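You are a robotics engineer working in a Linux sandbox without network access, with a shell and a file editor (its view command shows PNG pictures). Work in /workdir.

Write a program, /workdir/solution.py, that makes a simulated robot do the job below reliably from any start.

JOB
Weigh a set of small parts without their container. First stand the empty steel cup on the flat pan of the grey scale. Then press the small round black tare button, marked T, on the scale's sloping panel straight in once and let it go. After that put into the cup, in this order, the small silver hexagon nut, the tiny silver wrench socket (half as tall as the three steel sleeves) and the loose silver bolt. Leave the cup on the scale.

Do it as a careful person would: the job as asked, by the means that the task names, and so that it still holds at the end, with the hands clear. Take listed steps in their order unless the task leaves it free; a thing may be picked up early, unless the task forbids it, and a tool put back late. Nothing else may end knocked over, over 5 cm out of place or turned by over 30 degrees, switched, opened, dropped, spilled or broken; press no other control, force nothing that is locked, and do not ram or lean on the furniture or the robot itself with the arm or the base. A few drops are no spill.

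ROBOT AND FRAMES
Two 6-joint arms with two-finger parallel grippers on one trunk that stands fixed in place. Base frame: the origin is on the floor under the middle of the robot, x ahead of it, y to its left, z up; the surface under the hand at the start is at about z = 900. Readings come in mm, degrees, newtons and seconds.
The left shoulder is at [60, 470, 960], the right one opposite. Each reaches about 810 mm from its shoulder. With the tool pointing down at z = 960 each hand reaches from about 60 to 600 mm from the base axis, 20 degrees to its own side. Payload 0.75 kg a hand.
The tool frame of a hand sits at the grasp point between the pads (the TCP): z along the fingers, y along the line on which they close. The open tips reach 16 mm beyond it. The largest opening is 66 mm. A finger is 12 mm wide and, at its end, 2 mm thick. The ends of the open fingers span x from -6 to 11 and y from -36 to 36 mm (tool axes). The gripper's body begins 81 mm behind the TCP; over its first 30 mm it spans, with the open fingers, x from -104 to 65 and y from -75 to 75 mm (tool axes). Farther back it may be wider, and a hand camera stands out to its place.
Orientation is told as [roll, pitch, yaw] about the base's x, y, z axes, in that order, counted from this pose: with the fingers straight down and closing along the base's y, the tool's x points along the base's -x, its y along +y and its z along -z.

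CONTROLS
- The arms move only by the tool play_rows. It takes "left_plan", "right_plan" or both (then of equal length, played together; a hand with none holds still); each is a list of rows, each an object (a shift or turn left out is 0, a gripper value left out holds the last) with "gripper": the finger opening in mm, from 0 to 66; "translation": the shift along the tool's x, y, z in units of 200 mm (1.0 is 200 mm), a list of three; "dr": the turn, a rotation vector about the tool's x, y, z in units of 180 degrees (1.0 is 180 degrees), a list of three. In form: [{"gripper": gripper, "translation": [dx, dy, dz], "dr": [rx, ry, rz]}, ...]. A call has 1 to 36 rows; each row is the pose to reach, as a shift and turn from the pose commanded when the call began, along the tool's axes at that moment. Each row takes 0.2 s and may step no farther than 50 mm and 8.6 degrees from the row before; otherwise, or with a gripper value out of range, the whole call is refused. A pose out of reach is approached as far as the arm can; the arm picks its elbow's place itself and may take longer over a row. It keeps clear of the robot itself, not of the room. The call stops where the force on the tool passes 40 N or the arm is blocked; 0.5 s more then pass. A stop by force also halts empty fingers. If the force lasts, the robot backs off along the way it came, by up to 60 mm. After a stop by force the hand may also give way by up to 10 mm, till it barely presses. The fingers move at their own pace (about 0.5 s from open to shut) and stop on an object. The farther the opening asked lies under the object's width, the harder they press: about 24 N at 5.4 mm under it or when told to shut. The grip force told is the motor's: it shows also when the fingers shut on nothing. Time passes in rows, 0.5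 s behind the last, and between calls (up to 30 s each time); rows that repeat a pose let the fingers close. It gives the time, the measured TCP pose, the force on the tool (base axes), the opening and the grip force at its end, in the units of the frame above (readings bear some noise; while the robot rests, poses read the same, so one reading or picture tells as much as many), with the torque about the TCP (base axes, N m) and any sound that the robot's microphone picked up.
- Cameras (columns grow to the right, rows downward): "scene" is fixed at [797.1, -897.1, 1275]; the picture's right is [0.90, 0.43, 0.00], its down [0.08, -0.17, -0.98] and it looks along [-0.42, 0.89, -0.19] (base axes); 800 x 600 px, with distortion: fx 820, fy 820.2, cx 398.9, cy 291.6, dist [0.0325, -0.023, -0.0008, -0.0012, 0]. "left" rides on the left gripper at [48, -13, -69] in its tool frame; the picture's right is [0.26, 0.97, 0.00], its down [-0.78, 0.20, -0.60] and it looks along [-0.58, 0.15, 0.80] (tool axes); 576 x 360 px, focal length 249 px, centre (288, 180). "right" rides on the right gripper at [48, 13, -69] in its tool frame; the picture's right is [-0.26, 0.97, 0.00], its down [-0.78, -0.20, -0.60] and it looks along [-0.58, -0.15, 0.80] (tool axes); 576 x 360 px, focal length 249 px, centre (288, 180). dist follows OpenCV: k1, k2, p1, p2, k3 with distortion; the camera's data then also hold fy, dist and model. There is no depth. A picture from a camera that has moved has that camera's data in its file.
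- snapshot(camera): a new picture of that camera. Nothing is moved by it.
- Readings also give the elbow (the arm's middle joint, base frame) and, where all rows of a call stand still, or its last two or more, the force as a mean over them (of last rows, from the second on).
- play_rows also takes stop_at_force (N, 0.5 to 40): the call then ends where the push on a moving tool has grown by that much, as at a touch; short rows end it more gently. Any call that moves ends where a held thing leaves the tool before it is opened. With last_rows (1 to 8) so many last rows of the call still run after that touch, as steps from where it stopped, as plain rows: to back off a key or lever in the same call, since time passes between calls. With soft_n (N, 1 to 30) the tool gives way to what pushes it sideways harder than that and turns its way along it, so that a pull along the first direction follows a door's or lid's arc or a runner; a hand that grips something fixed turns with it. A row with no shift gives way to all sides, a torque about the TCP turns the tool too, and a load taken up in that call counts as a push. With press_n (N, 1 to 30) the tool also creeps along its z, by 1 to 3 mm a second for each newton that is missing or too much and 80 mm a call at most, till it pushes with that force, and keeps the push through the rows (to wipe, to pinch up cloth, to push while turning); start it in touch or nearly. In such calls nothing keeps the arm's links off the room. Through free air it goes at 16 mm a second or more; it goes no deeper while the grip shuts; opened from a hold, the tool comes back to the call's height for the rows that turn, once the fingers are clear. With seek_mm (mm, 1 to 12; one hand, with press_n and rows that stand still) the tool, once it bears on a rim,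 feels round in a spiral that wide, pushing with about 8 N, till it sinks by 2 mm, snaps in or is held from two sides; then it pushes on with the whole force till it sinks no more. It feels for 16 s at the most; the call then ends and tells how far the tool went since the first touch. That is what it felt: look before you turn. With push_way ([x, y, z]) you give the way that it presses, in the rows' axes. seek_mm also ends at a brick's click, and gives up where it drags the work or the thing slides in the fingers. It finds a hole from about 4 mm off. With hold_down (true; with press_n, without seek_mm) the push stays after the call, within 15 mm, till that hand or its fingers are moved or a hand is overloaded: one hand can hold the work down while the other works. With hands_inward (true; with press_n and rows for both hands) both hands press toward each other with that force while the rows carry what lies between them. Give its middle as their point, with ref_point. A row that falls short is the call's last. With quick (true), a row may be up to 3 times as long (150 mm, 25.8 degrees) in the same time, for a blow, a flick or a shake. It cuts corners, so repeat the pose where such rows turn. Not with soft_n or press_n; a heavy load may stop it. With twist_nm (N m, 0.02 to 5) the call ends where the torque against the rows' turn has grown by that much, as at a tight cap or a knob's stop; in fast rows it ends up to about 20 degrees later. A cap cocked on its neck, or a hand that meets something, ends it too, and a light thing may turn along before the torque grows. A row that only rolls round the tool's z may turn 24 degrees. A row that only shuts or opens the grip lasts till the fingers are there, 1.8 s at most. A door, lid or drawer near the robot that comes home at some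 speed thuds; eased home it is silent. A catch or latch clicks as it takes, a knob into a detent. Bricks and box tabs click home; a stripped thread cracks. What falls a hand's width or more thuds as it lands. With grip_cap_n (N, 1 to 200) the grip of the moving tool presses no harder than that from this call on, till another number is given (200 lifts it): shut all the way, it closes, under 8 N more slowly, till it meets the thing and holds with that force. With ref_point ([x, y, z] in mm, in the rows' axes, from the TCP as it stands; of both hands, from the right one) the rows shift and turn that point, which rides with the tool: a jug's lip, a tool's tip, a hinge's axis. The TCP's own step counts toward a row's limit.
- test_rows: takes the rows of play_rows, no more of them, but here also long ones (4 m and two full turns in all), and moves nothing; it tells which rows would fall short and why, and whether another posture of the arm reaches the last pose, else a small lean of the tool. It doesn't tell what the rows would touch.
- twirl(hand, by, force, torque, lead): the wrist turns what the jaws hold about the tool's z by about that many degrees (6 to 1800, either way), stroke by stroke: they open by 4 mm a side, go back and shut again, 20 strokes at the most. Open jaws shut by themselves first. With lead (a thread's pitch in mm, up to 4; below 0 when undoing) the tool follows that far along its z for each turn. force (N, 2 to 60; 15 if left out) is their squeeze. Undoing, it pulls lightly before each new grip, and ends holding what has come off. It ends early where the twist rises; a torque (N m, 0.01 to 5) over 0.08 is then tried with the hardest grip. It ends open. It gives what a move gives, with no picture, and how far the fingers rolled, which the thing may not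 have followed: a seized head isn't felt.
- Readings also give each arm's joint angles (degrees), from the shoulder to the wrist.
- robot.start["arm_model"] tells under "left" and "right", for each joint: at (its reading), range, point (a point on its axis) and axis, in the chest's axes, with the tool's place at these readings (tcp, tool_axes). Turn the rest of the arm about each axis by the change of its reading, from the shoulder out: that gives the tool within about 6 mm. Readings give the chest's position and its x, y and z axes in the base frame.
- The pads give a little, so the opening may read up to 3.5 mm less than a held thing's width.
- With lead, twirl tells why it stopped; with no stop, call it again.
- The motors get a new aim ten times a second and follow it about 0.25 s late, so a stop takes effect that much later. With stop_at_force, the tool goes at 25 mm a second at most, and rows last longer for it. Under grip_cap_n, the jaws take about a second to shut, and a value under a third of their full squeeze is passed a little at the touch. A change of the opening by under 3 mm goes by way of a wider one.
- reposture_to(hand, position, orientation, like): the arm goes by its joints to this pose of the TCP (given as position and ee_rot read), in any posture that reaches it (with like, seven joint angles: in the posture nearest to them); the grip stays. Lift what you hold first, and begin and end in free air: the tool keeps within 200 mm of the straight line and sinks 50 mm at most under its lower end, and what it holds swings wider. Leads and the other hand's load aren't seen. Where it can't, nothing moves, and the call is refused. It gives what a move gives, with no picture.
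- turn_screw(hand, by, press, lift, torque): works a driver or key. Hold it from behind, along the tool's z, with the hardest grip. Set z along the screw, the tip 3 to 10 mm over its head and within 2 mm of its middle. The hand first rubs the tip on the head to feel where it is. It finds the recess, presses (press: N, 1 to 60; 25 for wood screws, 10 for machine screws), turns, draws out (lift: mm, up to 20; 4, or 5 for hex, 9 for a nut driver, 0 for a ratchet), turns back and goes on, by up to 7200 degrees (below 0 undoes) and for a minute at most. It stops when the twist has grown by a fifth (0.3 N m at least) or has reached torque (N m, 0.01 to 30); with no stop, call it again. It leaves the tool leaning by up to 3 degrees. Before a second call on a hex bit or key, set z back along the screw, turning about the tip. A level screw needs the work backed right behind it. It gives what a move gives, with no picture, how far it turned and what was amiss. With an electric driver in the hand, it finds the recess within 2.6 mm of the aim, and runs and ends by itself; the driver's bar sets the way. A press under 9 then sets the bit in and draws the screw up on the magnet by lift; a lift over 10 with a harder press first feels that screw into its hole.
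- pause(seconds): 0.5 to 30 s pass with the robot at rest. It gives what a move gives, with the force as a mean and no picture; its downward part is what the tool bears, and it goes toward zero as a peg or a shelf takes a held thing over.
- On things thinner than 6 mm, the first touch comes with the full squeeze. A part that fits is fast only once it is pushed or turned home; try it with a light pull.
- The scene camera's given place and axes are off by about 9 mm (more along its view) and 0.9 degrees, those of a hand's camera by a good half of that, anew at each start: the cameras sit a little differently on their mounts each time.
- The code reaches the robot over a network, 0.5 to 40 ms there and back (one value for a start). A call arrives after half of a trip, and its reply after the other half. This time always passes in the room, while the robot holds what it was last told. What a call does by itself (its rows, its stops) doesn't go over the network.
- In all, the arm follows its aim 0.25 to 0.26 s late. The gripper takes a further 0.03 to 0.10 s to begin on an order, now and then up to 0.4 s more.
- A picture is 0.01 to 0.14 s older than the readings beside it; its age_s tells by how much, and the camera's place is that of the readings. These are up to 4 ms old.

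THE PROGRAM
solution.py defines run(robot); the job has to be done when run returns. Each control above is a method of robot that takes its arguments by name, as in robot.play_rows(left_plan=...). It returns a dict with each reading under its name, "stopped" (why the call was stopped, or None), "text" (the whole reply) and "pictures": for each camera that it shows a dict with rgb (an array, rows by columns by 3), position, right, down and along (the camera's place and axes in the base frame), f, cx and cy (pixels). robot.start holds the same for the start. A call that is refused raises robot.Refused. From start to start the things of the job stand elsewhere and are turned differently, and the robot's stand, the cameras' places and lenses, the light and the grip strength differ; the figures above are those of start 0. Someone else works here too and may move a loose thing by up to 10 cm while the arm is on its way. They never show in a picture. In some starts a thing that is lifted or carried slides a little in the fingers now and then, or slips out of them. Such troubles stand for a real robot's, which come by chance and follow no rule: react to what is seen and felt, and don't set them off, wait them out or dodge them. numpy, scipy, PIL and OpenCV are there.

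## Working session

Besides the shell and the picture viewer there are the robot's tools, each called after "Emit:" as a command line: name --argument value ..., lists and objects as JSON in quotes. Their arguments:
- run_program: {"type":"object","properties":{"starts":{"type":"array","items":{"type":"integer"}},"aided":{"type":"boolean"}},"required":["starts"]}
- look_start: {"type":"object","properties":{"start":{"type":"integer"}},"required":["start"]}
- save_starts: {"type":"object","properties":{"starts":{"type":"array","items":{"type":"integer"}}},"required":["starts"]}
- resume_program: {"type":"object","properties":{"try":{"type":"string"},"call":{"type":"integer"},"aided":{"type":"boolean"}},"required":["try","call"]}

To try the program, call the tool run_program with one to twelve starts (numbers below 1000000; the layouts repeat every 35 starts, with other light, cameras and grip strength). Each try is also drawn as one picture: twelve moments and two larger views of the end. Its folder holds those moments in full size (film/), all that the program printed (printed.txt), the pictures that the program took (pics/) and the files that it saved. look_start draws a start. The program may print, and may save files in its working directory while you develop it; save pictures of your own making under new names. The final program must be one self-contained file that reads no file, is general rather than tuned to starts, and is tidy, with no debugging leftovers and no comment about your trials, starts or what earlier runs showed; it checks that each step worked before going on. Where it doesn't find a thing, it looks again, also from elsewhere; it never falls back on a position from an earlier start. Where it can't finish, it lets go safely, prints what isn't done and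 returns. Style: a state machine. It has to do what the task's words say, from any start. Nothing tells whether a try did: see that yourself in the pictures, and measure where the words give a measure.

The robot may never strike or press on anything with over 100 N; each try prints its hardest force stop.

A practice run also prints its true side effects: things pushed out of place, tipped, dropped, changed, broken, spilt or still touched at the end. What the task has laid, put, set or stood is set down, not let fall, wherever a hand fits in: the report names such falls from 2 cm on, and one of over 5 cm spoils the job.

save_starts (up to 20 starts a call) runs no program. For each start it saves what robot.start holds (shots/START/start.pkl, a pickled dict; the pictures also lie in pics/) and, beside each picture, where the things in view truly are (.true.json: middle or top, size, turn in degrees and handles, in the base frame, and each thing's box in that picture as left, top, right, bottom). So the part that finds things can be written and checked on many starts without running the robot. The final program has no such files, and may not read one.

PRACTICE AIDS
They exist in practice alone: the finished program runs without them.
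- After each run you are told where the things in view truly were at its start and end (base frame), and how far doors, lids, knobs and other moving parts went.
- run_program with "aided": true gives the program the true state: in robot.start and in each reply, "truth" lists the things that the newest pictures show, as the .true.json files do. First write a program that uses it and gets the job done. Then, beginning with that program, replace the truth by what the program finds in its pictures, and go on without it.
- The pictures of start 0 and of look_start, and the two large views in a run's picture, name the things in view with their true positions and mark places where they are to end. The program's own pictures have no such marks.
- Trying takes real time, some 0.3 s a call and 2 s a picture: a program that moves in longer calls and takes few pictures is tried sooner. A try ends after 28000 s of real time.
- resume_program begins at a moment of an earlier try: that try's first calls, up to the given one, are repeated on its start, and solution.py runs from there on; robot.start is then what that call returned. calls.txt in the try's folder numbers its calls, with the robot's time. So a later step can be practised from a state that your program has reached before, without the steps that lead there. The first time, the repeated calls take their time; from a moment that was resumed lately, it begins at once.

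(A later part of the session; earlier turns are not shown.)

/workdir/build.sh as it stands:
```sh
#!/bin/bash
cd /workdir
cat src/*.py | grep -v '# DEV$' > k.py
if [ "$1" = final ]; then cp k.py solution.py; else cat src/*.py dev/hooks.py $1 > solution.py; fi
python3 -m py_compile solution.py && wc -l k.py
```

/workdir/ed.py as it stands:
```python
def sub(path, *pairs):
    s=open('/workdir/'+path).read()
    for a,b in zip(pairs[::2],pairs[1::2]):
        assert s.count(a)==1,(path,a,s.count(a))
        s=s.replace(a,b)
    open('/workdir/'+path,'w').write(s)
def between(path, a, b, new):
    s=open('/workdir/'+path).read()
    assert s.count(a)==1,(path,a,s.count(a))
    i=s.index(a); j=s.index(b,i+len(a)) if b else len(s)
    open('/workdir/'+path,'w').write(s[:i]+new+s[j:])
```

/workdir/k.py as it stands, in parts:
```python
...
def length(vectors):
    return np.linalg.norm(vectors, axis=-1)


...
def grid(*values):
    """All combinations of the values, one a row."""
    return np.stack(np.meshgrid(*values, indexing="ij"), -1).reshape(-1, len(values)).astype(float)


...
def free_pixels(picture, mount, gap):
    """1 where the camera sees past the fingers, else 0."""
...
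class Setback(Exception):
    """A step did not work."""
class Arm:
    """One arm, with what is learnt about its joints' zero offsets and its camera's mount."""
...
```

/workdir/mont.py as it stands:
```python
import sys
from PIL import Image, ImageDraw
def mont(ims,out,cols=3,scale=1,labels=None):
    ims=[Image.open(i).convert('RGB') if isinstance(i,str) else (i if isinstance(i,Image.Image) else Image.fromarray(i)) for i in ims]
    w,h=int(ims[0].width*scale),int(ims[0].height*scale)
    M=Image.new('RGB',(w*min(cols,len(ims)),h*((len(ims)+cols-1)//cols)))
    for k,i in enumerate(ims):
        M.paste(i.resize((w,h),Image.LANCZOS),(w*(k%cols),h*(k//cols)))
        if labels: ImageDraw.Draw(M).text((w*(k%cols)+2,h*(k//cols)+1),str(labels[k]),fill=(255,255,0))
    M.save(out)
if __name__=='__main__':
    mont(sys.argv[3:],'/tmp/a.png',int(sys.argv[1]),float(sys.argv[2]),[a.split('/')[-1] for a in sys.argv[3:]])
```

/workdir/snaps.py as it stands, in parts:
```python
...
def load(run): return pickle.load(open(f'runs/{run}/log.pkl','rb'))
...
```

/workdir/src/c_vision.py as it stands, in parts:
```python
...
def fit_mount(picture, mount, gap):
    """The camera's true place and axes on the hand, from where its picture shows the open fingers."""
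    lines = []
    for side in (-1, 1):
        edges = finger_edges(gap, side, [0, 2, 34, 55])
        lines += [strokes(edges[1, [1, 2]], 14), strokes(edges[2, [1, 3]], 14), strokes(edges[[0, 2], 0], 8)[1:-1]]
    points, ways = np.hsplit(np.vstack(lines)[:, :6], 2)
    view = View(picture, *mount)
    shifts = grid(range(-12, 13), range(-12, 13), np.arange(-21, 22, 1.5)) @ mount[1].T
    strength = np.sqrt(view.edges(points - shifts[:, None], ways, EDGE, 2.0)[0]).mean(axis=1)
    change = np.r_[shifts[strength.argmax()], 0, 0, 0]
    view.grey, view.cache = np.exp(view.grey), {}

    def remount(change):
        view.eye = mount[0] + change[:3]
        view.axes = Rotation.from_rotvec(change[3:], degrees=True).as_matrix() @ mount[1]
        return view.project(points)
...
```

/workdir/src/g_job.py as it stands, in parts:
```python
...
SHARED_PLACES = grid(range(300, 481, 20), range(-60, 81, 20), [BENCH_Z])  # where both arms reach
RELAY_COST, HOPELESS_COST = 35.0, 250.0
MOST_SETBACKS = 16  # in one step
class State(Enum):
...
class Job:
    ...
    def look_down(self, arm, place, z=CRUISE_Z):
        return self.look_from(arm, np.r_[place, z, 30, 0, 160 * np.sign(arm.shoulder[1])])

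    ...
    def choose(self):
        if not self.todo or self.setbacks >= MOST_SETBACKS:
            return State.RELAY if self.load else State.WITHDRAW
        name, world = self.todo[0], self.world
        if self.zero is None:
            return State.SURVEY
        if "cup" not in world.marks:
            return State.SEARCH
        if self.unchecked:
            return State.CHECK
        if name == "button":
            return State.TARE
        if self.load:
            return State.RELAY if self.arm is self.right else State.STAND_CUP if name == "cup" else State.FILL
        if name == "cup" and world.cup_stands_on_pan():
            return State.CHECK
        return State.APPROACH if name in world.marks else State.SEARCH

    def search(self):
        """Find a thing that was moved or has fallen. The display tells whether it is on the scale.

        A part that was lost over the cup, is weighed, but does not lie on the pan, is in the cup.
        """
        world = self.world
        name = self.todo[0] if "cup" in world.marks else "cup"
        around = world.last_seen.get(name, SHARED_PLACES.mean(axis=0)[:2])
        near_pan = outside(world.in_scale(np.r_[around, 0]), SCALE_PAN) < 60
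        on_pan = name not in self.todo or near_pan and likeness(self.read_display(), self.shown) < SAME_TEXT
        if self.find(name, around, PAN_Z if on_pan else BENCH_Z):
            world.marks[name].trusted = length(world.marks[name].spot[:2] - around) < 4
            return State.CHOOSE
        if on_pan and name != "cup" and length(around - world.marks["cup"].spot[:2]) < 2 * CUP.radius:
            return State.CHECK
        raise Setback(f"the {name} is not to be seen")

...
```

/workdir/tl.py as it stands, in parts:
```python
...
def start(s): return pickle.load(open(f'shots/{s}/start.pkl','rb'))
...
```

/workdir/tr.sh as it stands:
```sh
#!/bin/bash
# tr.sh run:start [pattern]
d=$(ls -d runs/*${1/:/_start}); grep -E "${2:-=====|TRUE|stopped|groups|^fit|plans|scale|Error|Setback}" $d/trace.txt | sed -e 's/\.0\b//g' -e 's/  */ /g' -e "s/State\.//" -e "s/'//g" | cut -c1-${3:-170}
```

View /tmp/a.png

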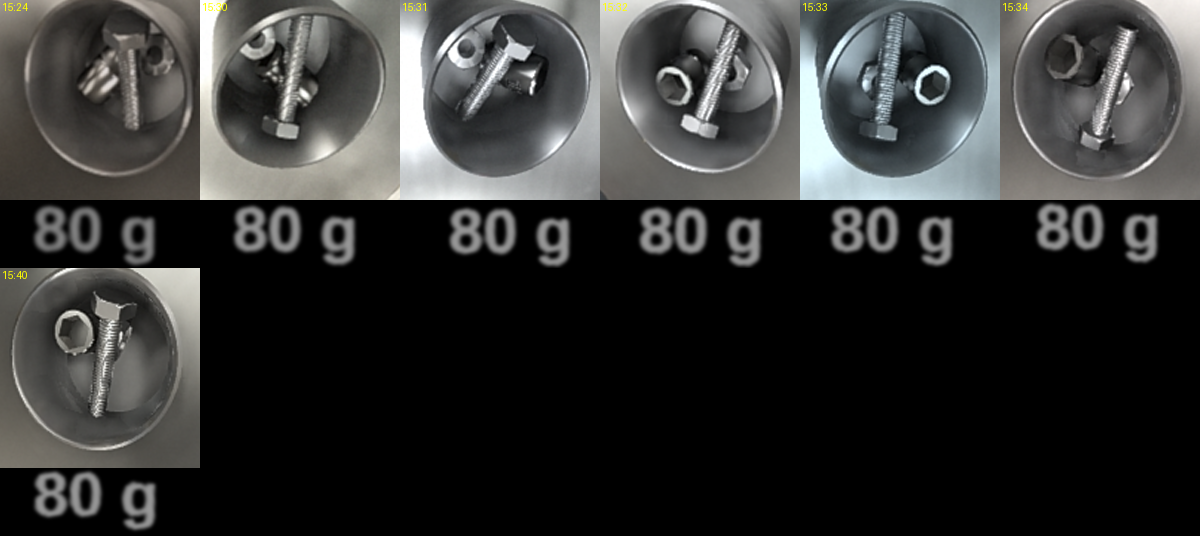

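```bash
cd /workdir && cat > t20.py <<'E'
from lk import *
import k
R=[];ims=[]
_ls=k.least_squares
def ls(*a,**kw):
    r=_ls(*a,**kw); ls.r=r; return r
k.least_squares=ls
for d in sorted(glob.glob('shots/*/start.pkl'),key=lambda s:int(s.split('/')[1])):
    n=int(d.split('/')[1])
    if n<int(sys.argv[1]): continue
    rb=types.SimpleNamespace(start=pickle.load(open(d,'rb')))
    for side in ('left','right'):
        a=Arm(rb,side); res=np.abs(ls.r.fun[:-6]); p=rb.start['pictures'][side]
        R.append((n,side,(a.mount[0]-a.told_mount[0])@a.told_mount[1],ls.r.x[3:],np.percentile(res,[50,80,95]),[free_pixels(p,a.mount,g).mean() for g in (4,16,66)],np.median(p['rgb'][free_pixels(p,a.mount,66)>0],axis=0)))
S=np.array([r[2] for r in R]); print('shift sd',S.std(0),'max',np.abs(S).max(0),'rot sd',np.std([r[3] for r in R],axis=0))
np.set_printoptions(precision=2)
for r in sorted(R,key=lambda r:-r[4][1])[:6]: print(*r[:5])
print('least free',[(r[0],r[1][0],np.round(r[5],2)) for r in sorted(R,key=lambda r:min(r[5]))[:4]])
print('largest',[(r[0],r[1][0],r[2].round()) for r in sorted(R,key=lambda r:-length(r[2]/S.std(0)))[:8]])
B=sorted([r for r in R if r[1]=='left'],key=lambda r:r[6].mean()); print([(r[0],r[6]) for r in B[:4]+B[-4:]])
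E
python3 t20.py 0; ./tr.sh 15:33 "groups bolt" 250;  ./tr.sh 15:32 "fit socket" 250; ./tr.sh 15:40 "EVENT|Setback|TRUE|SEARCH|groups" 200 | tail -22
```

```text
shift sd [3.5 2.8 6.2] max [ 9.7  7.5 15.1] rot sd [0.3 0.3 0.3]
118 left [-1.35  3.59  3.69] [-0.2   0.23 -0.29] [0.1  0.27 0.73]
118 right [  0.65  -2.61 -10.1 ] [ 0.06  0.68 -0.12] [0.13 0.27 0.46]
38 left [-4.19  6.86  9.66] [-0.3   0.83  0.21] [0.12 0.26 0.45]
35 left [-3.11  3.76  5.18] [-0.22  0.16  0.58] [0.16 0.26 0.82]
103 left [5.74 3.45 0.26] [-1.01  0.19 -0.73] [0.1  0.25 0.63]
12 left [ 3.18 -0.    4.91] [ 0.22 -0.42 -0.47] [0.13 0.24 0.38]
least free [(38, 'l', array([0.19, 0.31, 0.62], dtype=float32)), (100, 'l', array([0.34, 0.42, 0.62], dtype=float32)), (113, 'l', array([0.36, 0.44, 0.65], dtype=float32)), (11, 'l', array([0.38, 0.39, 0.62], dtype=float32))]
largest [(113, 'l', array([ 5.,  7., 10.])), (38, 'l', array([-4.,  7., 10.])), (10, 'l', array([10., -2.,  7.])), (4, 'l', array([5., 7., 1.])), (119, 'l', array([-4., -5., 12.])), (8, 'l', array([-8., -0., 10.])), (10, 'r', array([ 1.,  4., 15.])), (14, 'l', array([ -0.,  -5., -13.]))]
[(4, array([67., 70., 70.])), (24, array([83., 80., 76.])), (3, array([79., 79., 82.])), (25, array([78., 85., 89.])), (20, array([127., 127., 126.])), (114, array([136., 138., 133.])), (10, array([144., 140., 132.])), (112, array([142., 142., 140.]))]
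groups bolt 1.05 [399. -41. 908. 200.] 6:0.92,11:0.91,8:0.89 | 0.63 [404. -44. 908. 199.] 1:0.88,2:0.81,6:0.44 | true [398, -45, 909]
fit socket was [382.3 96.5 928. 4.3] [ 2.6 -0.5 0. 39.4] 0.37 [-0.6 -6.5 0. 14.3] 0.29 true [375, 95, 914]
fit socket was [382.3 96.5 928. 4.3] [ 0.1 0.1 0. -1.4] 0.52 [ 0.2 -8.5 0. 36.6] 0.32 true [375, 95, 914]
 look 28 TRUE nut [369, 200, 904] y38 t0 INHAND [-0.3 4.4 12.3]
 look 29 TRUE nut [371, 195, 937] y38 t0 INHAND [-0.3 3.7 11.6]
 look 30 TRUE nut [455, 398, 1118] y31 t25 INHAND [ 0.5 4.3 11.3]
 look 31 TRUE nut [475, 397, 1025] y30 t12 INHAND [ 0.7 4.4 12.5]
 look 32 TRUE cup [475, 397, 1030] y-158 t0 nut [475, 397, 1013] y31 t0 
 look 36 TRUE socket [291, 88, 914] y-2 t0 INHAND [ 7.3 1.5 12.2]
 look 37 TRUE socket [292, 87, 948] y-2 t0 INHAND [ 7. 1.9 12. ]
 look 38 TRUE socket [451, 401, 1114] y-10 t19 INHAND [ 8.5 0.9 15.1]
 look 39 TRUE nut [475, 397, 1018] y61 t69 socket [486, 396, 1027] y-10 t19 INHAND [ 8.4 0.8 15.8]
 look 40 TRUE cup [475, 398, 1030] y-159 t0 nut [478, 397, 1017] y92 t90 socket [493, 396, 1023] y-11 t0 
 look 44 TRUE bolt [350, 73, 909] y44 t0 INHAND [ 5.9 -3.9 8.2]
 look 45 TRUE bolt [342, 63, 939] y45 t1 INHAND [ 5.1 -3.9 8.4]
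 EVENT call 151 t 285.80 at [414.8 129.2 962.4 9.6 11.1 -78.9] gap 0.00 stopped in row 14 (left hand): the held thing left the tool; the comma 
Setback stopped in row 14 (left hand): the held thing left the tool; the commanded pose is now the measured one
===== SEARCH [bolt] call 153 cpu 80
 look 46 TRUE bolt [404, 102, 905] y84 t172 
groups bolt 0.40 [408. 100. 908. 264.] 46:0.80 | 0.01 [409. 108. 908. 84.] 46:0.41 | true [404, 102, 905]
 look 49 TRUE bolt [402, 102, 906] y84 t172 INHAND [ 0.8 5.1 12.1]
 look 50 TRUE bolt [402, 95, 940] y84 t172 INHAND [ 0.6 5.3 12.8]
 look 51 TRUE bolt [453, 399, 1120] y102 t143 INHAND [-1.3 4.5 11.9]
 look 52 TRUE cup [476, 397, 1030] y-159 t0 nut [479, 397, 1017] y92 t90 socket [494, 395, 1023] y-11 t0 bolt [478, 394, 1037] y105 t140 INHAND [-1. 5.2 12.3]
 look 53 TRUE cup [479, 399, 1030] y-159 t0 nut [483, 390, 1017] y101 t90 socket [497, 397, 1023] y-11 t0 bolt [480, 398, 1028] y112 t154 
```

```bash
cd /workdir && python3 - <<'E'
from ed import *
sub('src/c_vision.py','grid(range(-12, 13), range(-12, 13), np.arange(-21, 22, 1.5))','grid(range(-14, 15), range(-14, 15), np.arange(-27, 28, 1.5))')
sub('src/g_job.py','''            return State.CHECK
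        raise Setback(f"the {name} is not to be seen")
''','''            return State.CHECK
        if self.load:  # it may be hiding the cup
            self.look_down(self.arm, BENCH_MIDDLE)
            return State.RELAY
        raise Setback(f"the {name} is not to be seen")
''','world.last_seen.get(name, SHARED_PLACES.mean(axis=0)[:2])','world.last_seen.get(name, BENCH_MIDDLE)',
'RELAY_COST, HOPELESS','BENCH_MIDDLE = SHARED_PLACES.mean(axis=0)[:2]\nRELAY_COST, HOPELESS')
E
./build.sh; python3 t20.py 0 | head -4
```

```text
1294 k.py
shift sd [3.5 2.8 6.2] max [ 9.7  7.5 15.1] rot sd [0.3 0.3 0.3]
118 left [-1.35  3.59  3.69] [-0.2   0.23 -0.29] [0.1  0.27 0.73]
118 right [  0.65  -2.61 -10.1 ] [ 0.06  0.68 -0.12] [0.13 0.27 0.46]
38 left [-4.19  6.86  9.66] [-0.3   0.83  0.21] [0.12 0.26 0.45]
```

Emit:
run_program --starts '[38,42,100,113,119,112,114,118]' --aided true

```text
start 38: the program ran to its end; ended at 362 s after 189 calls; force stops 0; side effects: none; picture: runs/017_start38/film.png
truly, at the start (base frame, mm): steel cup middle [508.0, 104.0, 925.0], turned 10.0 degrees; parts scale pan top [560.0, 350.0, 1005.0], turned -90.0 degrees; parts scale tare button middle [396.0, 290.0, 964.0], slid to -0.0 (shut 0.0, open 2.0); nut middle [441.0, 51.0, 904.0], turned 18.0 degrees; socket middle [475.0, -78.0, 914.0], turned 96.0 degrees; bolt middle [410.0, -77.0, 909.0], turned -171.0 degrees; parts scale middle [540.0, 350.0, 1110.0], turned -90.0 degrees; vee block middle [625.0, -480.0, 944.0], turned -86.0 degrees; vee block middle [610.0, -325.0, 922.0], turned -2.0 degrees; steel sleeve middle [600.0, -230.0, 927.0], turned -90.0 degrees; right bench drawer middle [494.0, -469.0, 754.0], slid to 0.0 (shut 0.0, open 360.0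)
truly, at the end (base frame, mm): steel cup middle [519.0, 352.0, 1030.0], turned 41.0 degrees; parts scale pan top [560.0, 350.0, 1005.0], turned -90.0 degrees; parts scale tare button middle [396.0, 290.0, 964.0], slid to -0.0 (shut 0.0, open 2.0); hand brush middle [389.0, 650.0, 939.0], turned 0.0 degrees; parts scale middle [540.0, 350.0, 1110.0], turned -90.0 degrees; vee block middle [625.0, -480.0, 944.0], turned -86.0 degrees; vee block middle [610.0, -325.0, 922.0], turned -2.0 degrees; wire wheel deburrer plug middle [650.0, 687.0, 985.0], turned 0.0 degrees; steel sleeve middle [600.0, -230.0, 927.0], turned -90.0 degrees; right bench drawer middle [494.0, -469.0, 754.0], slid to 0.0 (shut 0.0, open 360.0)
truly, parts that move: parts scale tare button slides from 0 (shut) to 2 (open) mm: -0 at the start, -0 to 2 on the way, -0 at the end; right bench drawer slides from 0 (shut) to 360 (open) mm: 0 at the start, 0 to 0 on the way, 0 at the end; left bench drawer slides from 0 (shut) to 360 (open) mm: 0 at the start, 0 to 0 on the way, 0 at the end; ink pad lid turns from 0 (shut) to 175 (open) degrees: -0 at the start, -0 to -0 on the way, -0 at the end; deburrer power button slides from 0 (shut) to 4 (open) mm: -0 at the start, -0 to -0 on the way, -0 at the end; wire wheel turns from 0 (shut) to 360 (open) degrees: 0 at the start, 0 to 0 on the way, 0 at the end

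start 42: the program ran to its end; ended at 331 s after 164 calls; force stops 0; side effects: none; picture: runs/017_start42/film.png
truly, at the start (base frame, mm): steel cup middle [583.0, 171.0, 925.0], turned 112.0 degrees; parts scale pan top [510.0, 400.0, 1005.0], turned -90.0 degrees; parts scale tare button middle [346.0, 340.0, 964.0], slid to -0.0 (shut 0.0, open 2.0); nut middle [285.0, 182.0, 904.0], turned -104.0 degrees; socket middle [321.0, -42.0, 914.0], turned -74.0 degrees; bolt middle [436.0, 121.0, 909.0], turned 168.0 degrees; parts scale middle [490.0, 400.0, 1110.0], turned -90.0 degrees; vee block middle [575.0, -430.0, 944.0], turned -86.0 degrees; vee block middle [560.0, -275.0, 922.0], turned -2.0 degrees; setup block middle [565.0, -675.0, 934.0], turned 2.0 degrees; hand brush middle [339.0, 700.0, 939.0], turned 0.0 degrees; steel sleeve middle [550.0, -180.0, 927.0], turned -90.0 degrees
truly, at the end (base frame, mm): steel cup middle [467.0, 399.0, 1030.0], turned 131.0 degrees; parts scale pan top [510.0, 400.0, 1005.0], turned -90.0 degrees; parts scale tare button middle [346.0, 340.0, 964.0], slid to -0.0 (shut 0.0, open 2.0); parts scale middle [490.0, 400.0, 1110.0], turned -90.0 degrees; hand brush middle [339.0, 700.0, 939.0], turned 0.0 degrees; vee block middle [575.0, -430.0, 944.0], turned -86.0 degrees; setup block middle [565.0, -675.0, 934.0], turned 2.0 degrees; wire wheel deburrer plug middle [600.0, 737.0, 985.0], turned 0.0 degrees; steel sleeve middle [550.0, -180.0, 927.0], turned -90.0 degrees
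truly, parts that move: parts scale tare button slides from 0 (shut) to 2 (open) mm: -0 at the start, -0 to 2 on the way, -0 at the end; ink pad lid turns from 0 (shut) to 175 (open) degrees: -0 at the start, -0 to -0 on the way, -0 at the end

start 100: the program ran to its end; ended at 386 s after 200 calls; force stops 0; side effects: none; picture: runs/017_start100/film.png
truly, at the start (base frame, mm): steel cup middle [553.0, 114.0, 925.0], turned 74.0 degrees; parts scale pan top [560.0, 350.0, 1005.0], turned -90.0 degrees; parts scale tare button middle [396.0, 290.0, 964.0], slid to -0.0 (shut 0.0, open 2.0); nut middle [450.0, 128.0, 904.0], turned 175.0 degrees; socket middle [490.0, -82.0, 914.0], turned 126.0 degrees; bolt middle [507.0, -20.0, 909.0], turned 11.0 degrees; parts scale middle [540.0, 350.0, 1110.0], turned -90.0 degrees; vee block middle [625.0, -480.0, 944.0], turned -86.0 degrees; vee block middle [610.0, -325.0, 922.0], turned -2.0 degrees; right bench drawer middle [494.0, -469.0, 754.0], slid to 0.0 (shut 0.0, open 360.0); steel sleeve middle [600.0, -230.0, 927.0], turned -90.0 degrees
truly, at the end (base frame, mm): steel cup middle [524.0, 341.0, 1030.0], turned 83.0 degrees; parts scale pan top [560.0, 350.0, 1005.0], turned -90.0 degrees; parts scale tare button middle [396.0, 290.0, 964.0], slid to -0.0 (shut 0.0, open 2.0); hand brush middle [389.0, 650.0, 939.0], turned 0.0 degrees; parts scale middle [540.0, 350.0, 1110.0], turned -90.0 degrees; vee block middle [625.0, -480.0, 944.0], turned -86.0 degrees; vee block middle [610.0, -325.0, 922.0], turned -2.0 degrees; wire wheel deburrer plug middle [650.0, 687.0, 985.0], turned 0.0 degrees; steel sleeve middle [600.0, -230.0, 927.0], turned -90.0 degrees; right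 bench drawer middle [494.0, -469.0, 754.0], slid to 0.0 (shut 0.0, open 360.0)
truly, parts that move: parts scale tare button slides from 0 (shut) to 2 (open) mm: -0 at the start, -0 to 1.7 on the way, -0 at the end; right bench drawer slides from 0 (shut) to 360 (open) mm: 0 at the start, 0 to 0 on the way, 0 at the end; left bench drawer slides from 0 (shut) to 360 (open) mm: 0 at the start, 0 to 0 on the way, 0 at the end; ink pad lid turns from 0 (shut) to 175 (open) degrees: -0 at the start, -0 to -0 on the way, -0 at the end; deburrer power button slides from 0 (shut) to 4 (open) mm: -0 at the start, -0 to -0 on the way, -0 at the end; wire wheel turns from 0 (shut) to 360 (open) degrees: 0 at the start, 0 to 0 on the way, 0 at the end
approach: the socket is not where it was

start 113: the program ran to its end; ended at 357 s after 189 calls; force stops 0; side effects: none; picture: runs/017_start113/film.png
truly, at the start (base frame, mm): steel cup middle [465.0, -55.0, 925.0], turned 0.0 degrees; parts scale pan top [510.0, 300.0, 1005.0], turned -90.0 degrees; parts scale tare button middle [346.0, 240.0, 964.0], slid to -0.0 (shut 0.0, open 2.0); nut middle [321.0, -5.0, 904.0], turned 171.0 degrees; socket middle [391.0, -5.0, 914.0], turned -110.0 degrees; bolt middle [431.0, -181.0, 909.0], turned 167.0 degrees; parts scale middle [490.0, 300.0, 1110.0], turned -90.0 degrees; cracked sleeve middle [548.0, -160.0, 927.0], turned -50.0 degrees; steel sleeve middle [555.0, -220.0, 927.0], turned -70.0 degrees; steel sleeve middle [550.0, -280.0, 927.0], turned -90.0 degrees
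truly, at the end (base frame, mm): steel cup middle [473.0, 299.0, 1030.0], turned 27.0 degrees; parts scale pan top [510.0, 300.0, 1005.0], turned -90.0 degrees; parts scale tare button middle [346.0, 240.0, 964.0], slid to -0.0 (shut 0.0, open 2.0); hand brush middle [339.0, 600.0, 939.0], turned 0.0 degrees; parts scale middle [490.0, 300.0, 1110.0], turned -90.0 degrees; vee block middle [560.0, -375.0, 922.0], turned -2.0 degrees; wire wheel deburrer plug middle [600.0, 637.0, 985.0], turned 0.0 degrees; steel sleeve middle [550.0, -280.0, 927.0], turned -90.0 degrees; steel sleeve middle [555.0, -220.0, 927.0], turned -70.0 degrees; wire wheel deburrer cord middle [682.0, 555.0, 908.0]
truly, parts that move: parts scale tare button slides from 0 (shut) to 2 (open) mm: -0 at the start, -0 to 2 on the way, -0 at the end; ink pad lid turns from 0 (shut) to 175 (open) degrees: -0 at the start, -0 to -0 on the way, -0 at the end; deburrer power button slides from 0 (shut) to 4 (open) mm: -0 at the start, -0 to -0 on the way, -0 at the end

start 119: the program ran to its end; ended at 323 s after 164 calls; force stops 0; side effects: none; picture: runs/017_start119/film.png
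truly, at the start (base frame, mm): steel cup middle [506.0, 166.0, 925.0], turned 169.0 degrees; parts scale pan top [510.0, 400.0, 1005.0], turned -90.0 degrees; parts scale tare button middle [346.0, 340.0, 964.0], slid to -0.0 (shut 0.0, open 2.0); nut middle [434.0, 137.0, 904.0], turned -16.0 degrees; socket middle [282.0, 150.0, 914.0], turned 81.0 degrees; bolt middle [340.0, 1.0, 909.0], turned 131.0 degrees; parts scale middle [490.0, 400.0, 1110.0], turned -90.0 degrees; vee block middle [575.0, -430.0, 944.0], turned -86.0 degrees; setup block middle [565.0, -675.0, 934.0], turned 2.0 degrees; vee block middle [560.0, -275.0, 922.0], turned -2.0 degrees; right bench drawer middle [444.0, -419.0, 754.0], slid to 0.0 (shut 0.0, open 360.0); left bench drawer middle [444.0, 371.0, 754.0], slid to 0.0 (shut 0.0, open 360.0); steel sleeve middle [550.0, -180.0, 927.0], turned -90.0 degrees
truly, at the end (base frame, mm): steel cup middle [471.0, 401.0, 1030.0], turned -164.0 degrees; parts scale tare button middle [346.0, 340.0, 964.0], slid to -0.0 (shut 0.0, open 2.0); parts scale middle [490.0, 400.0, 1110.0], turned -90.0 degrees; vee block middle [575.0, -430.0, 944.0], turned -86.0 degrees; setup block middle [565.0, -675.0, 934.0], turned 2.0 degrees; vee block middle [560.0, -275.0, 922.0], turned -2.0 degrees; right bench drawer middle [444.0, -419.0, 754.0], slid to 0.0 (shut 0.0, open 360.0); wire wheel deburrer plug middle [600.0, 737.0, 985.0], turned 0.0 degrees; left bench drawer middle [444.0, 371.0, 754.0], slid to 0.0 (shut 0.0, open 360.0); steel sleeve middle [550.0, -180.0, 927.0], turned -90.0 degrees
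truly, parts that move: parts scale tare button slides from 0 (shut) to 2 (open) mm: -0 at the start, -0 to 2 on the way, -0 at the end; right bench drawer slides from 0 (shut) to 360 (open) mm: 0 at the start, 0 to 0 on the way, 0 at the end; left bench drawer slides from 0 (shut) to 360 (open) mm: 0 at the start, 0 to 0 on the way, 0 at the end; deburrer power button slides from 0 (shut) to 4 (open) mm: -0 at the start, -0 to -0 on the way, -0 at the end; ink pad lid turns from 0 (shut) to 175 (open) degrees: -0 at the start, -0 to -0 on the way, -0 at the end; wire wheel turns from 0 (shut) to 360 (open) degrees: 0 at the start, 0 to 0 on the way, 0 at the end

start 112: the program ran to its end; ended at 333 s after 164 calls; force stops 0; side effects: none; picture: runs/017_start112/film.png
truly, at the start (base frame, mm): steel cup middle [583.0, 171.0, 925.0], turned 112.0 degrees; parts scale pan top [510.0, 400.0, 1005.0], turned -90.0 degrees; parts scale tare button middle [346.0, 340.0, 964.0], slid to -0.0 (shut 0.0, open 2.0); nut middle [285.0, 182.0, 904.0], turned -104.0 degrees; socket middle [321.0, -42.0, 914.0], turned -74.0 degrees; bolt middle [436.0, 121.0, 909.0], turned 168.0 degrees; parts scale middle [490.0, 400.0, 1110.0], turned -90.0 degrees; vee block middle [575.0, -430.0, 944.0], turned -86.0 degrees; vee block middle [560.0, -275.0, 922.0], turned -2.0 degrees; setup block middle [565.0, -675.0, 934.0], turned 2.0 degrees; steel sleeve middle [550.0, -180.0, 927.0], turned -90.0 degrees
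truly, at the end (base frame, mm): steel cup middle [472.0, 398.0, 1030.0], turned 129.0 degrees; parts scale pan top [510.0, 400.0, 1005.0], turned -90.0 degrees; parts scale tare button middle [346.0, 340.0, 964.0], slid to -0.0 (shut 0.0, open 2.0); parts scale middle [490.0, 400.0, 1110.0], turned -90.0 degrees; hand brush middle [339.0, 700.0, 939.0], turned 0.0 degrees; vee block middle [575.0, -430.0, 944.0], turned -86.0 degrees; vee block middle [560.0, -275.0, 922.0], turned -2.0 degrees; setup block middle [565.0, -675.0, 934.0], turned 2.0 degrees; wire wheel deburrer plug middle [600.0, 737.0, 985.0], turned 0.0 degrees; steel sleeve middle [550.0, -180.0, 927.0], turned -90.0 degrees
truly, parts that move: parts scale tare button slides from 0 (shut) to 2 (open) mm: -0 at the start, -0 to 2 on the way, -0 at the end; ink pad lid turns from 0 (shut) to 175 (open) degrees: -0 at the start, -0 to -0 on the way, -0 at the end; deburrer power button slides from 0 (shut) to 4 (open) mm: -0 at the start, -0 to -0 on the way, -0 at the end; wire wheel turns from 0 (shut) to 360 (open) degrees: 0 at the start, 0 to 0 on the way, 0 at the end

start 114: the program ran to its end; ended at 391 s after 204 calls; force stops 0; side effects: none; picture: runs/017_start114/film.png
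truly, at the start (base frame, mm): steel cup middle [464.0, 77.0, 925.0], turned -156.0 degrees; parts scale pan top [510.0, 300.0, 1005.0], turned -90.0 degrees; parts scale tare button middle [346.0, 240.0, 964.0], slid to -0.0 (shut 0.0, open 2.0); nut middle [426.0, -26.0, 904.0], turned -101.0 degrees; socket middle [339.0, 8.0, 914.0], turned -113.0 degrees; bolt middle [414.0, -113.0, 909.0], turned 177.0 degrees; parts scale middle [490.0, 300.0, 1110.0], turned -90.0 degrees; cracked sleeve middle [548.0, -160.0, 927.0], turned -50.0 degrees; steel sleeve middle [555.0, -220.0, 927.0], turned -70.0 degrees; steel sleeve middle [550.0, -280.0, 927.0], turned -90.0 degrees; oil brush middle [620.0, -30.0, 907.0], turned 0.0 degrees; steel blank middle [640.0, -120.0, 906.0], turned -88.0 degrees
truly, at the end (base frame, mm): steel cup middle [477.0, 300.0, 1030.0], turned -129.0 degrees; parts scale pan top [510.0, 300.0, 1005.0], turned -90.0 degrees; parts scale tare button middle [346.0, 240.0, 964.0], slid to -0.0 (shut 0.0, open 2.0); hand brush middle [339.0, 600.0, 939.0], turned 0.0 degrees; parts scale middle [490.0, 300.0, 1110.0], turned -90.0 degrees; vee block middle [575.0, -530.0, 944.0], turned -86.0 degrees; vee block middle [560.0, -375.0, 922.0], turned -2.0 degrees; wire wheel deburrer plug middle [600.0, 637.0, 985.0], turned 0.0 degrees; steel sleeve middle [555.0, -220.0, 927.0], turned -70.0 degrees; wire wheel deburrer cord middle [682.0, 555.0, 908.0]; cracked sleeve middle [548.0, -160.0, 927.0], turned -50.0 degrees
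truly, parts that move: parts scale tare button slides from 0 (shut) to 2 (open) mm: -0 at the start, -0 to 2 on the way, -0 at the end; press ram slides from 0 (shut) to 40 (open) mm: 0 at the start, 0 to 0 on the way, 0 at the end; ink pad lid turns from 0 (shut) to 175 (open) degrees: -0 at the start, -0 to -0 on the way, -0 at the end; left bench drawer slides from 0 (shut) to 360 (open) mm: 0 at the start, 0 to 0 on the way, 0 at the end; wire wheel turns from 0 (shut) to 360 (open) degrees: 0 at the start, 0 to 0 on the way, 0 at the end
approach: the cup is not where it was

start 118: the program ran to its end; ended at 573 s after 325 calls; force stops 0; side effects: none; picture: runs/017_start118/film.png
truly, at the start (base frame, mm): steel cup middle [527.0, 23.0, 925.0], turned -121.0 degrees; parts scale pan top [560.0, 250.0, 1005.0], turned -90.0 degrees; parts scale tare button middle [396.0, 190.0, 964.0], slid to -0.0 (shut 0.0, open 2.0); nut middle [426.0, 5.0, 904.0], turned -76.0 degrees; socket middle [324.0, -33.0, 914.0], turned -117.0 degrees; bolt middle [444.0, -53.0, 909.0], turned -102.0 degrees; parts scale middle [540.0, 250.0, 1110.0], turned -90.0 degrees; cracked sleeve middle [598.0, -210.0, 927.0], turned -50.0 degrees; hand brush middle [389.0, 550.0, 939.0], turned 0.0 degrees
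truly, at the end (base frame, mm): steel cup middle [525.0, 243.0, 1030.0], turned -91.0 degrees; parts scale pan top [560.0, 250.0, 1005.0], turned -90.0 degrees; parts scale tare button middle [396.0, 190.0, 964.0], slid to -0.0 (shut 0.0, open 2.0); hand brush middle [389.0, 550.0, 939.0], turned 0.0 degrees; parts scale middle [540.0, 250.0, 1110.0], turned -90.0 degrees; vee block middle [610.0, -425.0, 922.0], turned -2.0 degrees; wire wheel deburrer plug middle [650.0, 587.0, 985.0], turned 0.0 degrees; steel sleeve middle [600.0, -330.0, 927.0], turned -90.0 degrees; right bench drawer middle [494.0, -569.0, 754.0], slid to 0.0 (shut 0.0, open 360.0)
truly, parts that move: parts scale tare button slides from 0 (shut) to 2 (open) mm: -0 at the start, -0 to 2 on the way, -0 at the end; left bench drawer slides from 0 (shut) to 360 (open) mm: 0 at the start, 0 to 0 on the way, 0 at the end; ink pad lid turns from 0 (shut) to 175 (open) degrees: -0 at the start, -0 to -0 on the way, -0 at the end; deburrer power button slides from 0 (shut) to 4 (open) mm: -0 at the start, -0 to -0 on the way, -0 at the end; wire wheel turns from 0 (shut) to 360 (open) degrees: 0 at the start, 0 to 0 on the way, 0 at the end; right bench drawer slides from 0 (shut) to 360 (open) mm: 0 at the start, 0 to 0 on the way, 0 at the end
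fill: the bolt does not go into the cup
fill: the bolt does not go into the cup
fill: the bolt does not go into the cup
fill: the bolt does not go into the cup
fill: the bolt does not go into the cup
fill: the bolt does not go into the cup
fill: the bolt does not go into the cup
fill: the bolt does not go into the cup
fill: the bolt does not go into the cup
fill: the bolt does not go into the cup
```

```bash
cd /workdir && python3 au.py 17 2>&1 | cut -c1-420; ./tr.sh 17:118 "." 190 | awk '/===== FILL \[socket/{p=1} p' | grep -vE "^adjust|CHOOSE" | awk '/===== FILL/{n++} {if (/=====/) s=$2; if (s=="FILL"||s=="RECOVER") print} n==4{exit}' | tail -42
```

```text
17:38 | ev c 0.86/0.17 n 1.23 s 0.76/0.17 b 1.20/0.17 | fit cu 0.43 bu 0.71 nu 0.85 so 0.43 bo 0.82 | fall n 23>13 s 36>23 b 39>36 | end n r8 z13 t0 s r18 z23 t0 b r8 z36 t55 cupshift 3 | room 3.0 3.8 4.4 | disp 91.0/99.5 | clicks 1 dz 1.5 | setbacks 0
17:42 | ev c 0.71/0.00 n 1.35/0.01 s 0.64/0.21 b 1.20/0.29 | fit cu 0.55 bu 0.69 nu 0.89 so 0.70 bo 0.68 | fall n 28>13 s 32>28 b 40>30 | end n r15 z13 t0 s r10 z17 t88 b r4 z30 t27 cupshift 3 | room 1.8 4.9 4.3 | disp 88.6/99.0 | clicks 1 dz 1.1 | setbacks 0
17:100 | ev c 0.54/0.04 n 1.03/0.03 s 0.73/0.13 b 0.95/0.56 | fit cu 0.61 bu 0.63 nu 0.84 so 0.45 bo 0.76 | fall n 21>13 s 34>28 b 32>30 | end n r6 z13 t0 s r13 z25 t40 b r2 z30 t25 cupshift 9 | room 2.3 4.5 5.6 | disp 90.4/99.3 | clicks 1 dz 1.8 | setbacks 1
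17:112 | ev c 0.65/0.05 n 1.31/0.04 s 0.62/0.10 b 1.28/0.25 | fit cu 0.71 bu 0.66 nu 0.93 so 0.66 bo 0.83 | fall n 27>13 s 32>29 b 40>30 | end n r13 z13 t0 s r12 z24 t42 b r3 z30 t27 cupshift 1 | room 3.1 4.8 4.2 | disp 89.8/99.6 | clicks 1 dz 2.4 | setbacks 0
17:113 | ev c 0.89/0.07 n 1.04/0.10 s 1.24/0.14 b 0.68/0.19 | fit cu 0.69 bu 0.67 nu 0.85 so 0.82 bo 0.67 | fall n 27>13 s 33>23 b 36>28 | end n r1 z13 t0 s r18 z23 t0 b r2 z28 t24 cupshift 1 | room 3.0 4.7 2.4 | disp 90.6/99.8 | clicks 1 dz 2.2 | setbacks 0
17:114 | ev c 1.10/0.10 n 1.39/0.07 s 1.04/0.29 b 0.98/0.26 | fit cu 0.69 bu 0.63 nu 0.90 so 0.60 bo 0.75 | fall n 26>13 s 24>23 b 36>29 | end n r5 z13 t0 s r18 z23 t0 b r1 z29 t25 cupshift 6 | room 3.1 3.1 2.0 | disp 91.0/99.6 | clicks 1 dz 2.6 | setbacks 1
17:118 | ev c 1.09/0.00 n 1.26/0.04 s 0.68/0.18 b 1.01/0.18 | fit cu 0.65 bu 0.58 nu 0.81 so 0.92 bo 0.73 | fall n 25>13 s 32>31 b 45>27 | end n r18 z13 t0 s r19 z31 t0 b r0 z27 t25 cupshift 5 | room 2.5 4.3 0.3 0.3 0.3 0.3 0.3 0.3 0.3 0.3 0.3 0.3 0.3 | disp 89.4/99.6 | clicks 1 dz 2.3 | setbacks 10
17:119 | ev c 0.87/0.04 n 1.26/0.07 s 1.00/0.22 b 0.74/0.25 | fit cu 0.62 bu 0.69 nu 0.91 so 0.36 bo 0.72 | fall n 27>13 s 31>23 b 39>29 | end n r1 z13 t0 s r19 z23 t0 b r0 z29 t25 cupshift 3 | room 3.1 4.1 2.9 | disp 89.2/99.6 | clicks 1 dz 2.2 | setbacks 0
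 156 l 1 [ 538.7 245.9 1090. 20. 0. 0. ] err [ 1.2 1.4 0.1 -0. -0.4 -0.1] F [ 25. -11. 11.] gap 16.10 t 308.60
 157 l 3 [ 538.7 245.9 1070. 20. 0. 0. ] err [ 0.2 0. -0.3 0.1 -0.2 -0. ] F [ 23. -11. 9.] gap 16.10 t 309.90
 158 l 6 [ 538.7 245.9 1046. 20. 0. 0. ] err [-0.5 -0.4 0.3 0.2 0.1 -0.2] F [24. -9. 8.] gap 16.10 t 311.80
 look 48 TRUE socket [530, 242, 1032] y-86 t11 INHAND [10.6 -6. 11.4]
grip 23.10 -> 23.10 0.10 err [-0.5 -0.4 0.5 0.2 0.1 -0.2]
 161 l 4 [ 536.2 247.1 1065.6 20. 0. 0. ] err [-0.3 -0.5 0.2 0.1 0.3 0.3] F [ -1. 1. -10.] gap 23.10 t 315.20
grip 32.00 -> 31.80 0.10 err [-0.3 -0.6 1.6 0.2 0.3 0.3]
 163 l 9 [ 505.3 261.3 1130.2 20. 0. 0. ] err [-0.6 -0.8 0.2 0.1 0.1 0. ] F [22. -9. 10.] gap 31.80 t 319.10
grip 66.00 -> 66.10 0.00 err [-1.4 -0.6 0.3 -0.1 0.1 0.1]
 look 49 TRUE socket [533, 241, 1031] y-86 t0 
fit cup was [ 529.6 249.5 1055. 0. ] [-0.1 -0.3 0. 0. ] 0.81 [-1. -1.6 0. 0. ] 0.74 true [519, 247, 1030]
===== FILL [bolt] call 206 cpu 93
release [ 525.6 247.9 1045.2 15. 10. -120. ] room 0.38 part [ 5.4 4.6 -15.9] [0.7 0.6 0.4]
 208 l 51 [ 504.4 260.2 1130.2 20. 0. -120. ] err [ 1.7 -1.6 0.6 0.1 -0.6 -0. ] F [ 23. -11. 13.] gap 8.40 t 399.80
 look 62 TRUE bolt [501, 256, 1122] y-142 t22 INHAND [-6.8 -3.9 7.1]
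fit cup was [ 529.2 248.5 1055. 0. ] [-0.1 0.3 0. 0. ] 0.65 [-0.1 0.3 0. 0. ] 0.64 true [519, 247, 1030]
 210 l 2 [ 525.6 248.1 1107.2 15. 10. -120. ] err [ 1.1 1.3 -0.2 -0.2 -0.5 -0.1] F [-23. 14. -16.] gap 8.40 t 401.20
 211 l 2 [ 525.6 248.1 1097.2 15. 10. -120. ] err [ 2.7 -0.7 -0.1 0.2 -0.4 -0.2] F [ 27. -14. 13.] gap 8.40 t 402.50
 212 l 1 [ 525.6 248.1 1089.2 15. 10. -120. ] err [ 1.5 0.1 0.7 0.2 -0.4 -0.3] F [ 25. -14. 12.] gap 8.40 t 403.40
 213 l 3 [ 525.6 248.1 1069.2 15. 10. -120. ] err [ 0.4 0.1 0.2 -0.3 -0.2 0.1] F [ 25. -14. 9.] gap 8.40 t 404.80
 214 l 6 [ 525.6 248.1 1045.2 15. 10. -120. ] err [-1.5 1.1 13.2 1.7 -0. -0.1] F [19. -9. 14.] gap 8.40 t 406.70
 215 l 1 [ 525.6 248.1 1045.2 15. 10. -120. ] err [-0.5 0.3 13.4 1.8 0. 0. ] F [-14. 8. 6.] gap 8.40 t 407.80
Setback the bolt does not go into the cup
===== RECOVER [bolt] call 215 cpu 94
 216 l 1 [ 525.6 248.1 1045.2 15. 10. -120. ] err [-0.4 0.2 13.4 1.8 0. 0. ] F [-12. 8. 6.] gap 8.40 t 408.70
 217 l 5 [ 519.5 247.1 1079.3 14.9 10.1 -119.6] err [-1.9 0.4 5.3 0.9 -0.1 0.1] F [-16. 10. -12.] gap 8.40 t 410.70
===== FILL [bolt] call 217 cpu 94
release [ 525.6 248.1 1045.2 15. 10. -120. ] room 0.38 part [ 5.4 4.6 -15.9] [0.7 0.6 0.4]
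 218 l 7 [ 504.4 260.3 1130.2 20. 0. -120. ] err [-0. -1.4 -3.5 -0.2 0. 0.4] F [ 22. -12. 12.] gap 8.40 t 414.10
 look 63 TRUE nut [529, 241, 1013] y175 t0 bolt [499, 256, 1118] y-142 t22 INHAND [-7.1 -3.5 6.9]
fit cup was [ 529.1 248.7 1055. 0. ] [0. 0.1 0. 0. ] 0.71 [0. 0.1 0. 0. ] 0.71 true [519, 247, 1030]
 220 l 2 [ 525.6 248.1 1107.2 15. 10. -120. ] err [ 0.6 -1.1 -3.3 -0.5 0. 0.3] F [-23. 14. -15.] gap 8.40 t 415.60
 221 l 2 [ 525.6 248.1 1097.2 15. 10. -120. ] err [ 0.6 -1.3 -4. -0.6 0. 0.2] F [ 26. -14. 13.] gap 8.40 t 417.00
 222 l 1 [ 525.6 248.1 1089.2 15. 10. -120. ] err [-0.2 -1. -1.2 -0.6 -0. 0.1] F [ 25. -14. 11.] gap 8.40 t 417.90
 223 l 3 [ 525.6 248.1 1069.2 15. 10. -120. ] err [-0.9 -0.5 -0.4 -0.3 0.1 0. ] F [ 24. -14. 10.] gap 8.40 t 419.20
 224 l 6 [ 525.6 248.1 1045.2 15. 10. -120. ] err [-1.3 1.4 13.4 1.7 -0.2 -0.1] F [ 18. -11. 14.] gap 8.40 t 421.10
 225 l 1 [ 525.6 248.1 1045.2 15. 10. -120. ] err [ 0.6 1. 13.7 1.6 0.1 0.2] F [-18. 10. 3.] gap 8.40 t 422.20
Setback the bolt does not go into the cup
===== RECOVER [bolt] call 225 cpu 95
 226 l 1 [ 525.6 248.1 1045.2 15. 10. -120. ] err [ 0.7 0.9 13.7 1.6 0.1 0.2] F [-17. 9. 4.] gap 8.40 t 423.20
 227 l 5 [ 519.5 247.1 1079.3 14.9 10.1 -119.6] err [-1.3 1.3 4. 0.4 -0. 0.1] F [-13. 9. -12.] gap 8.40 t 425.10
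===== FILL [bolt] call 227 cpu 95
```

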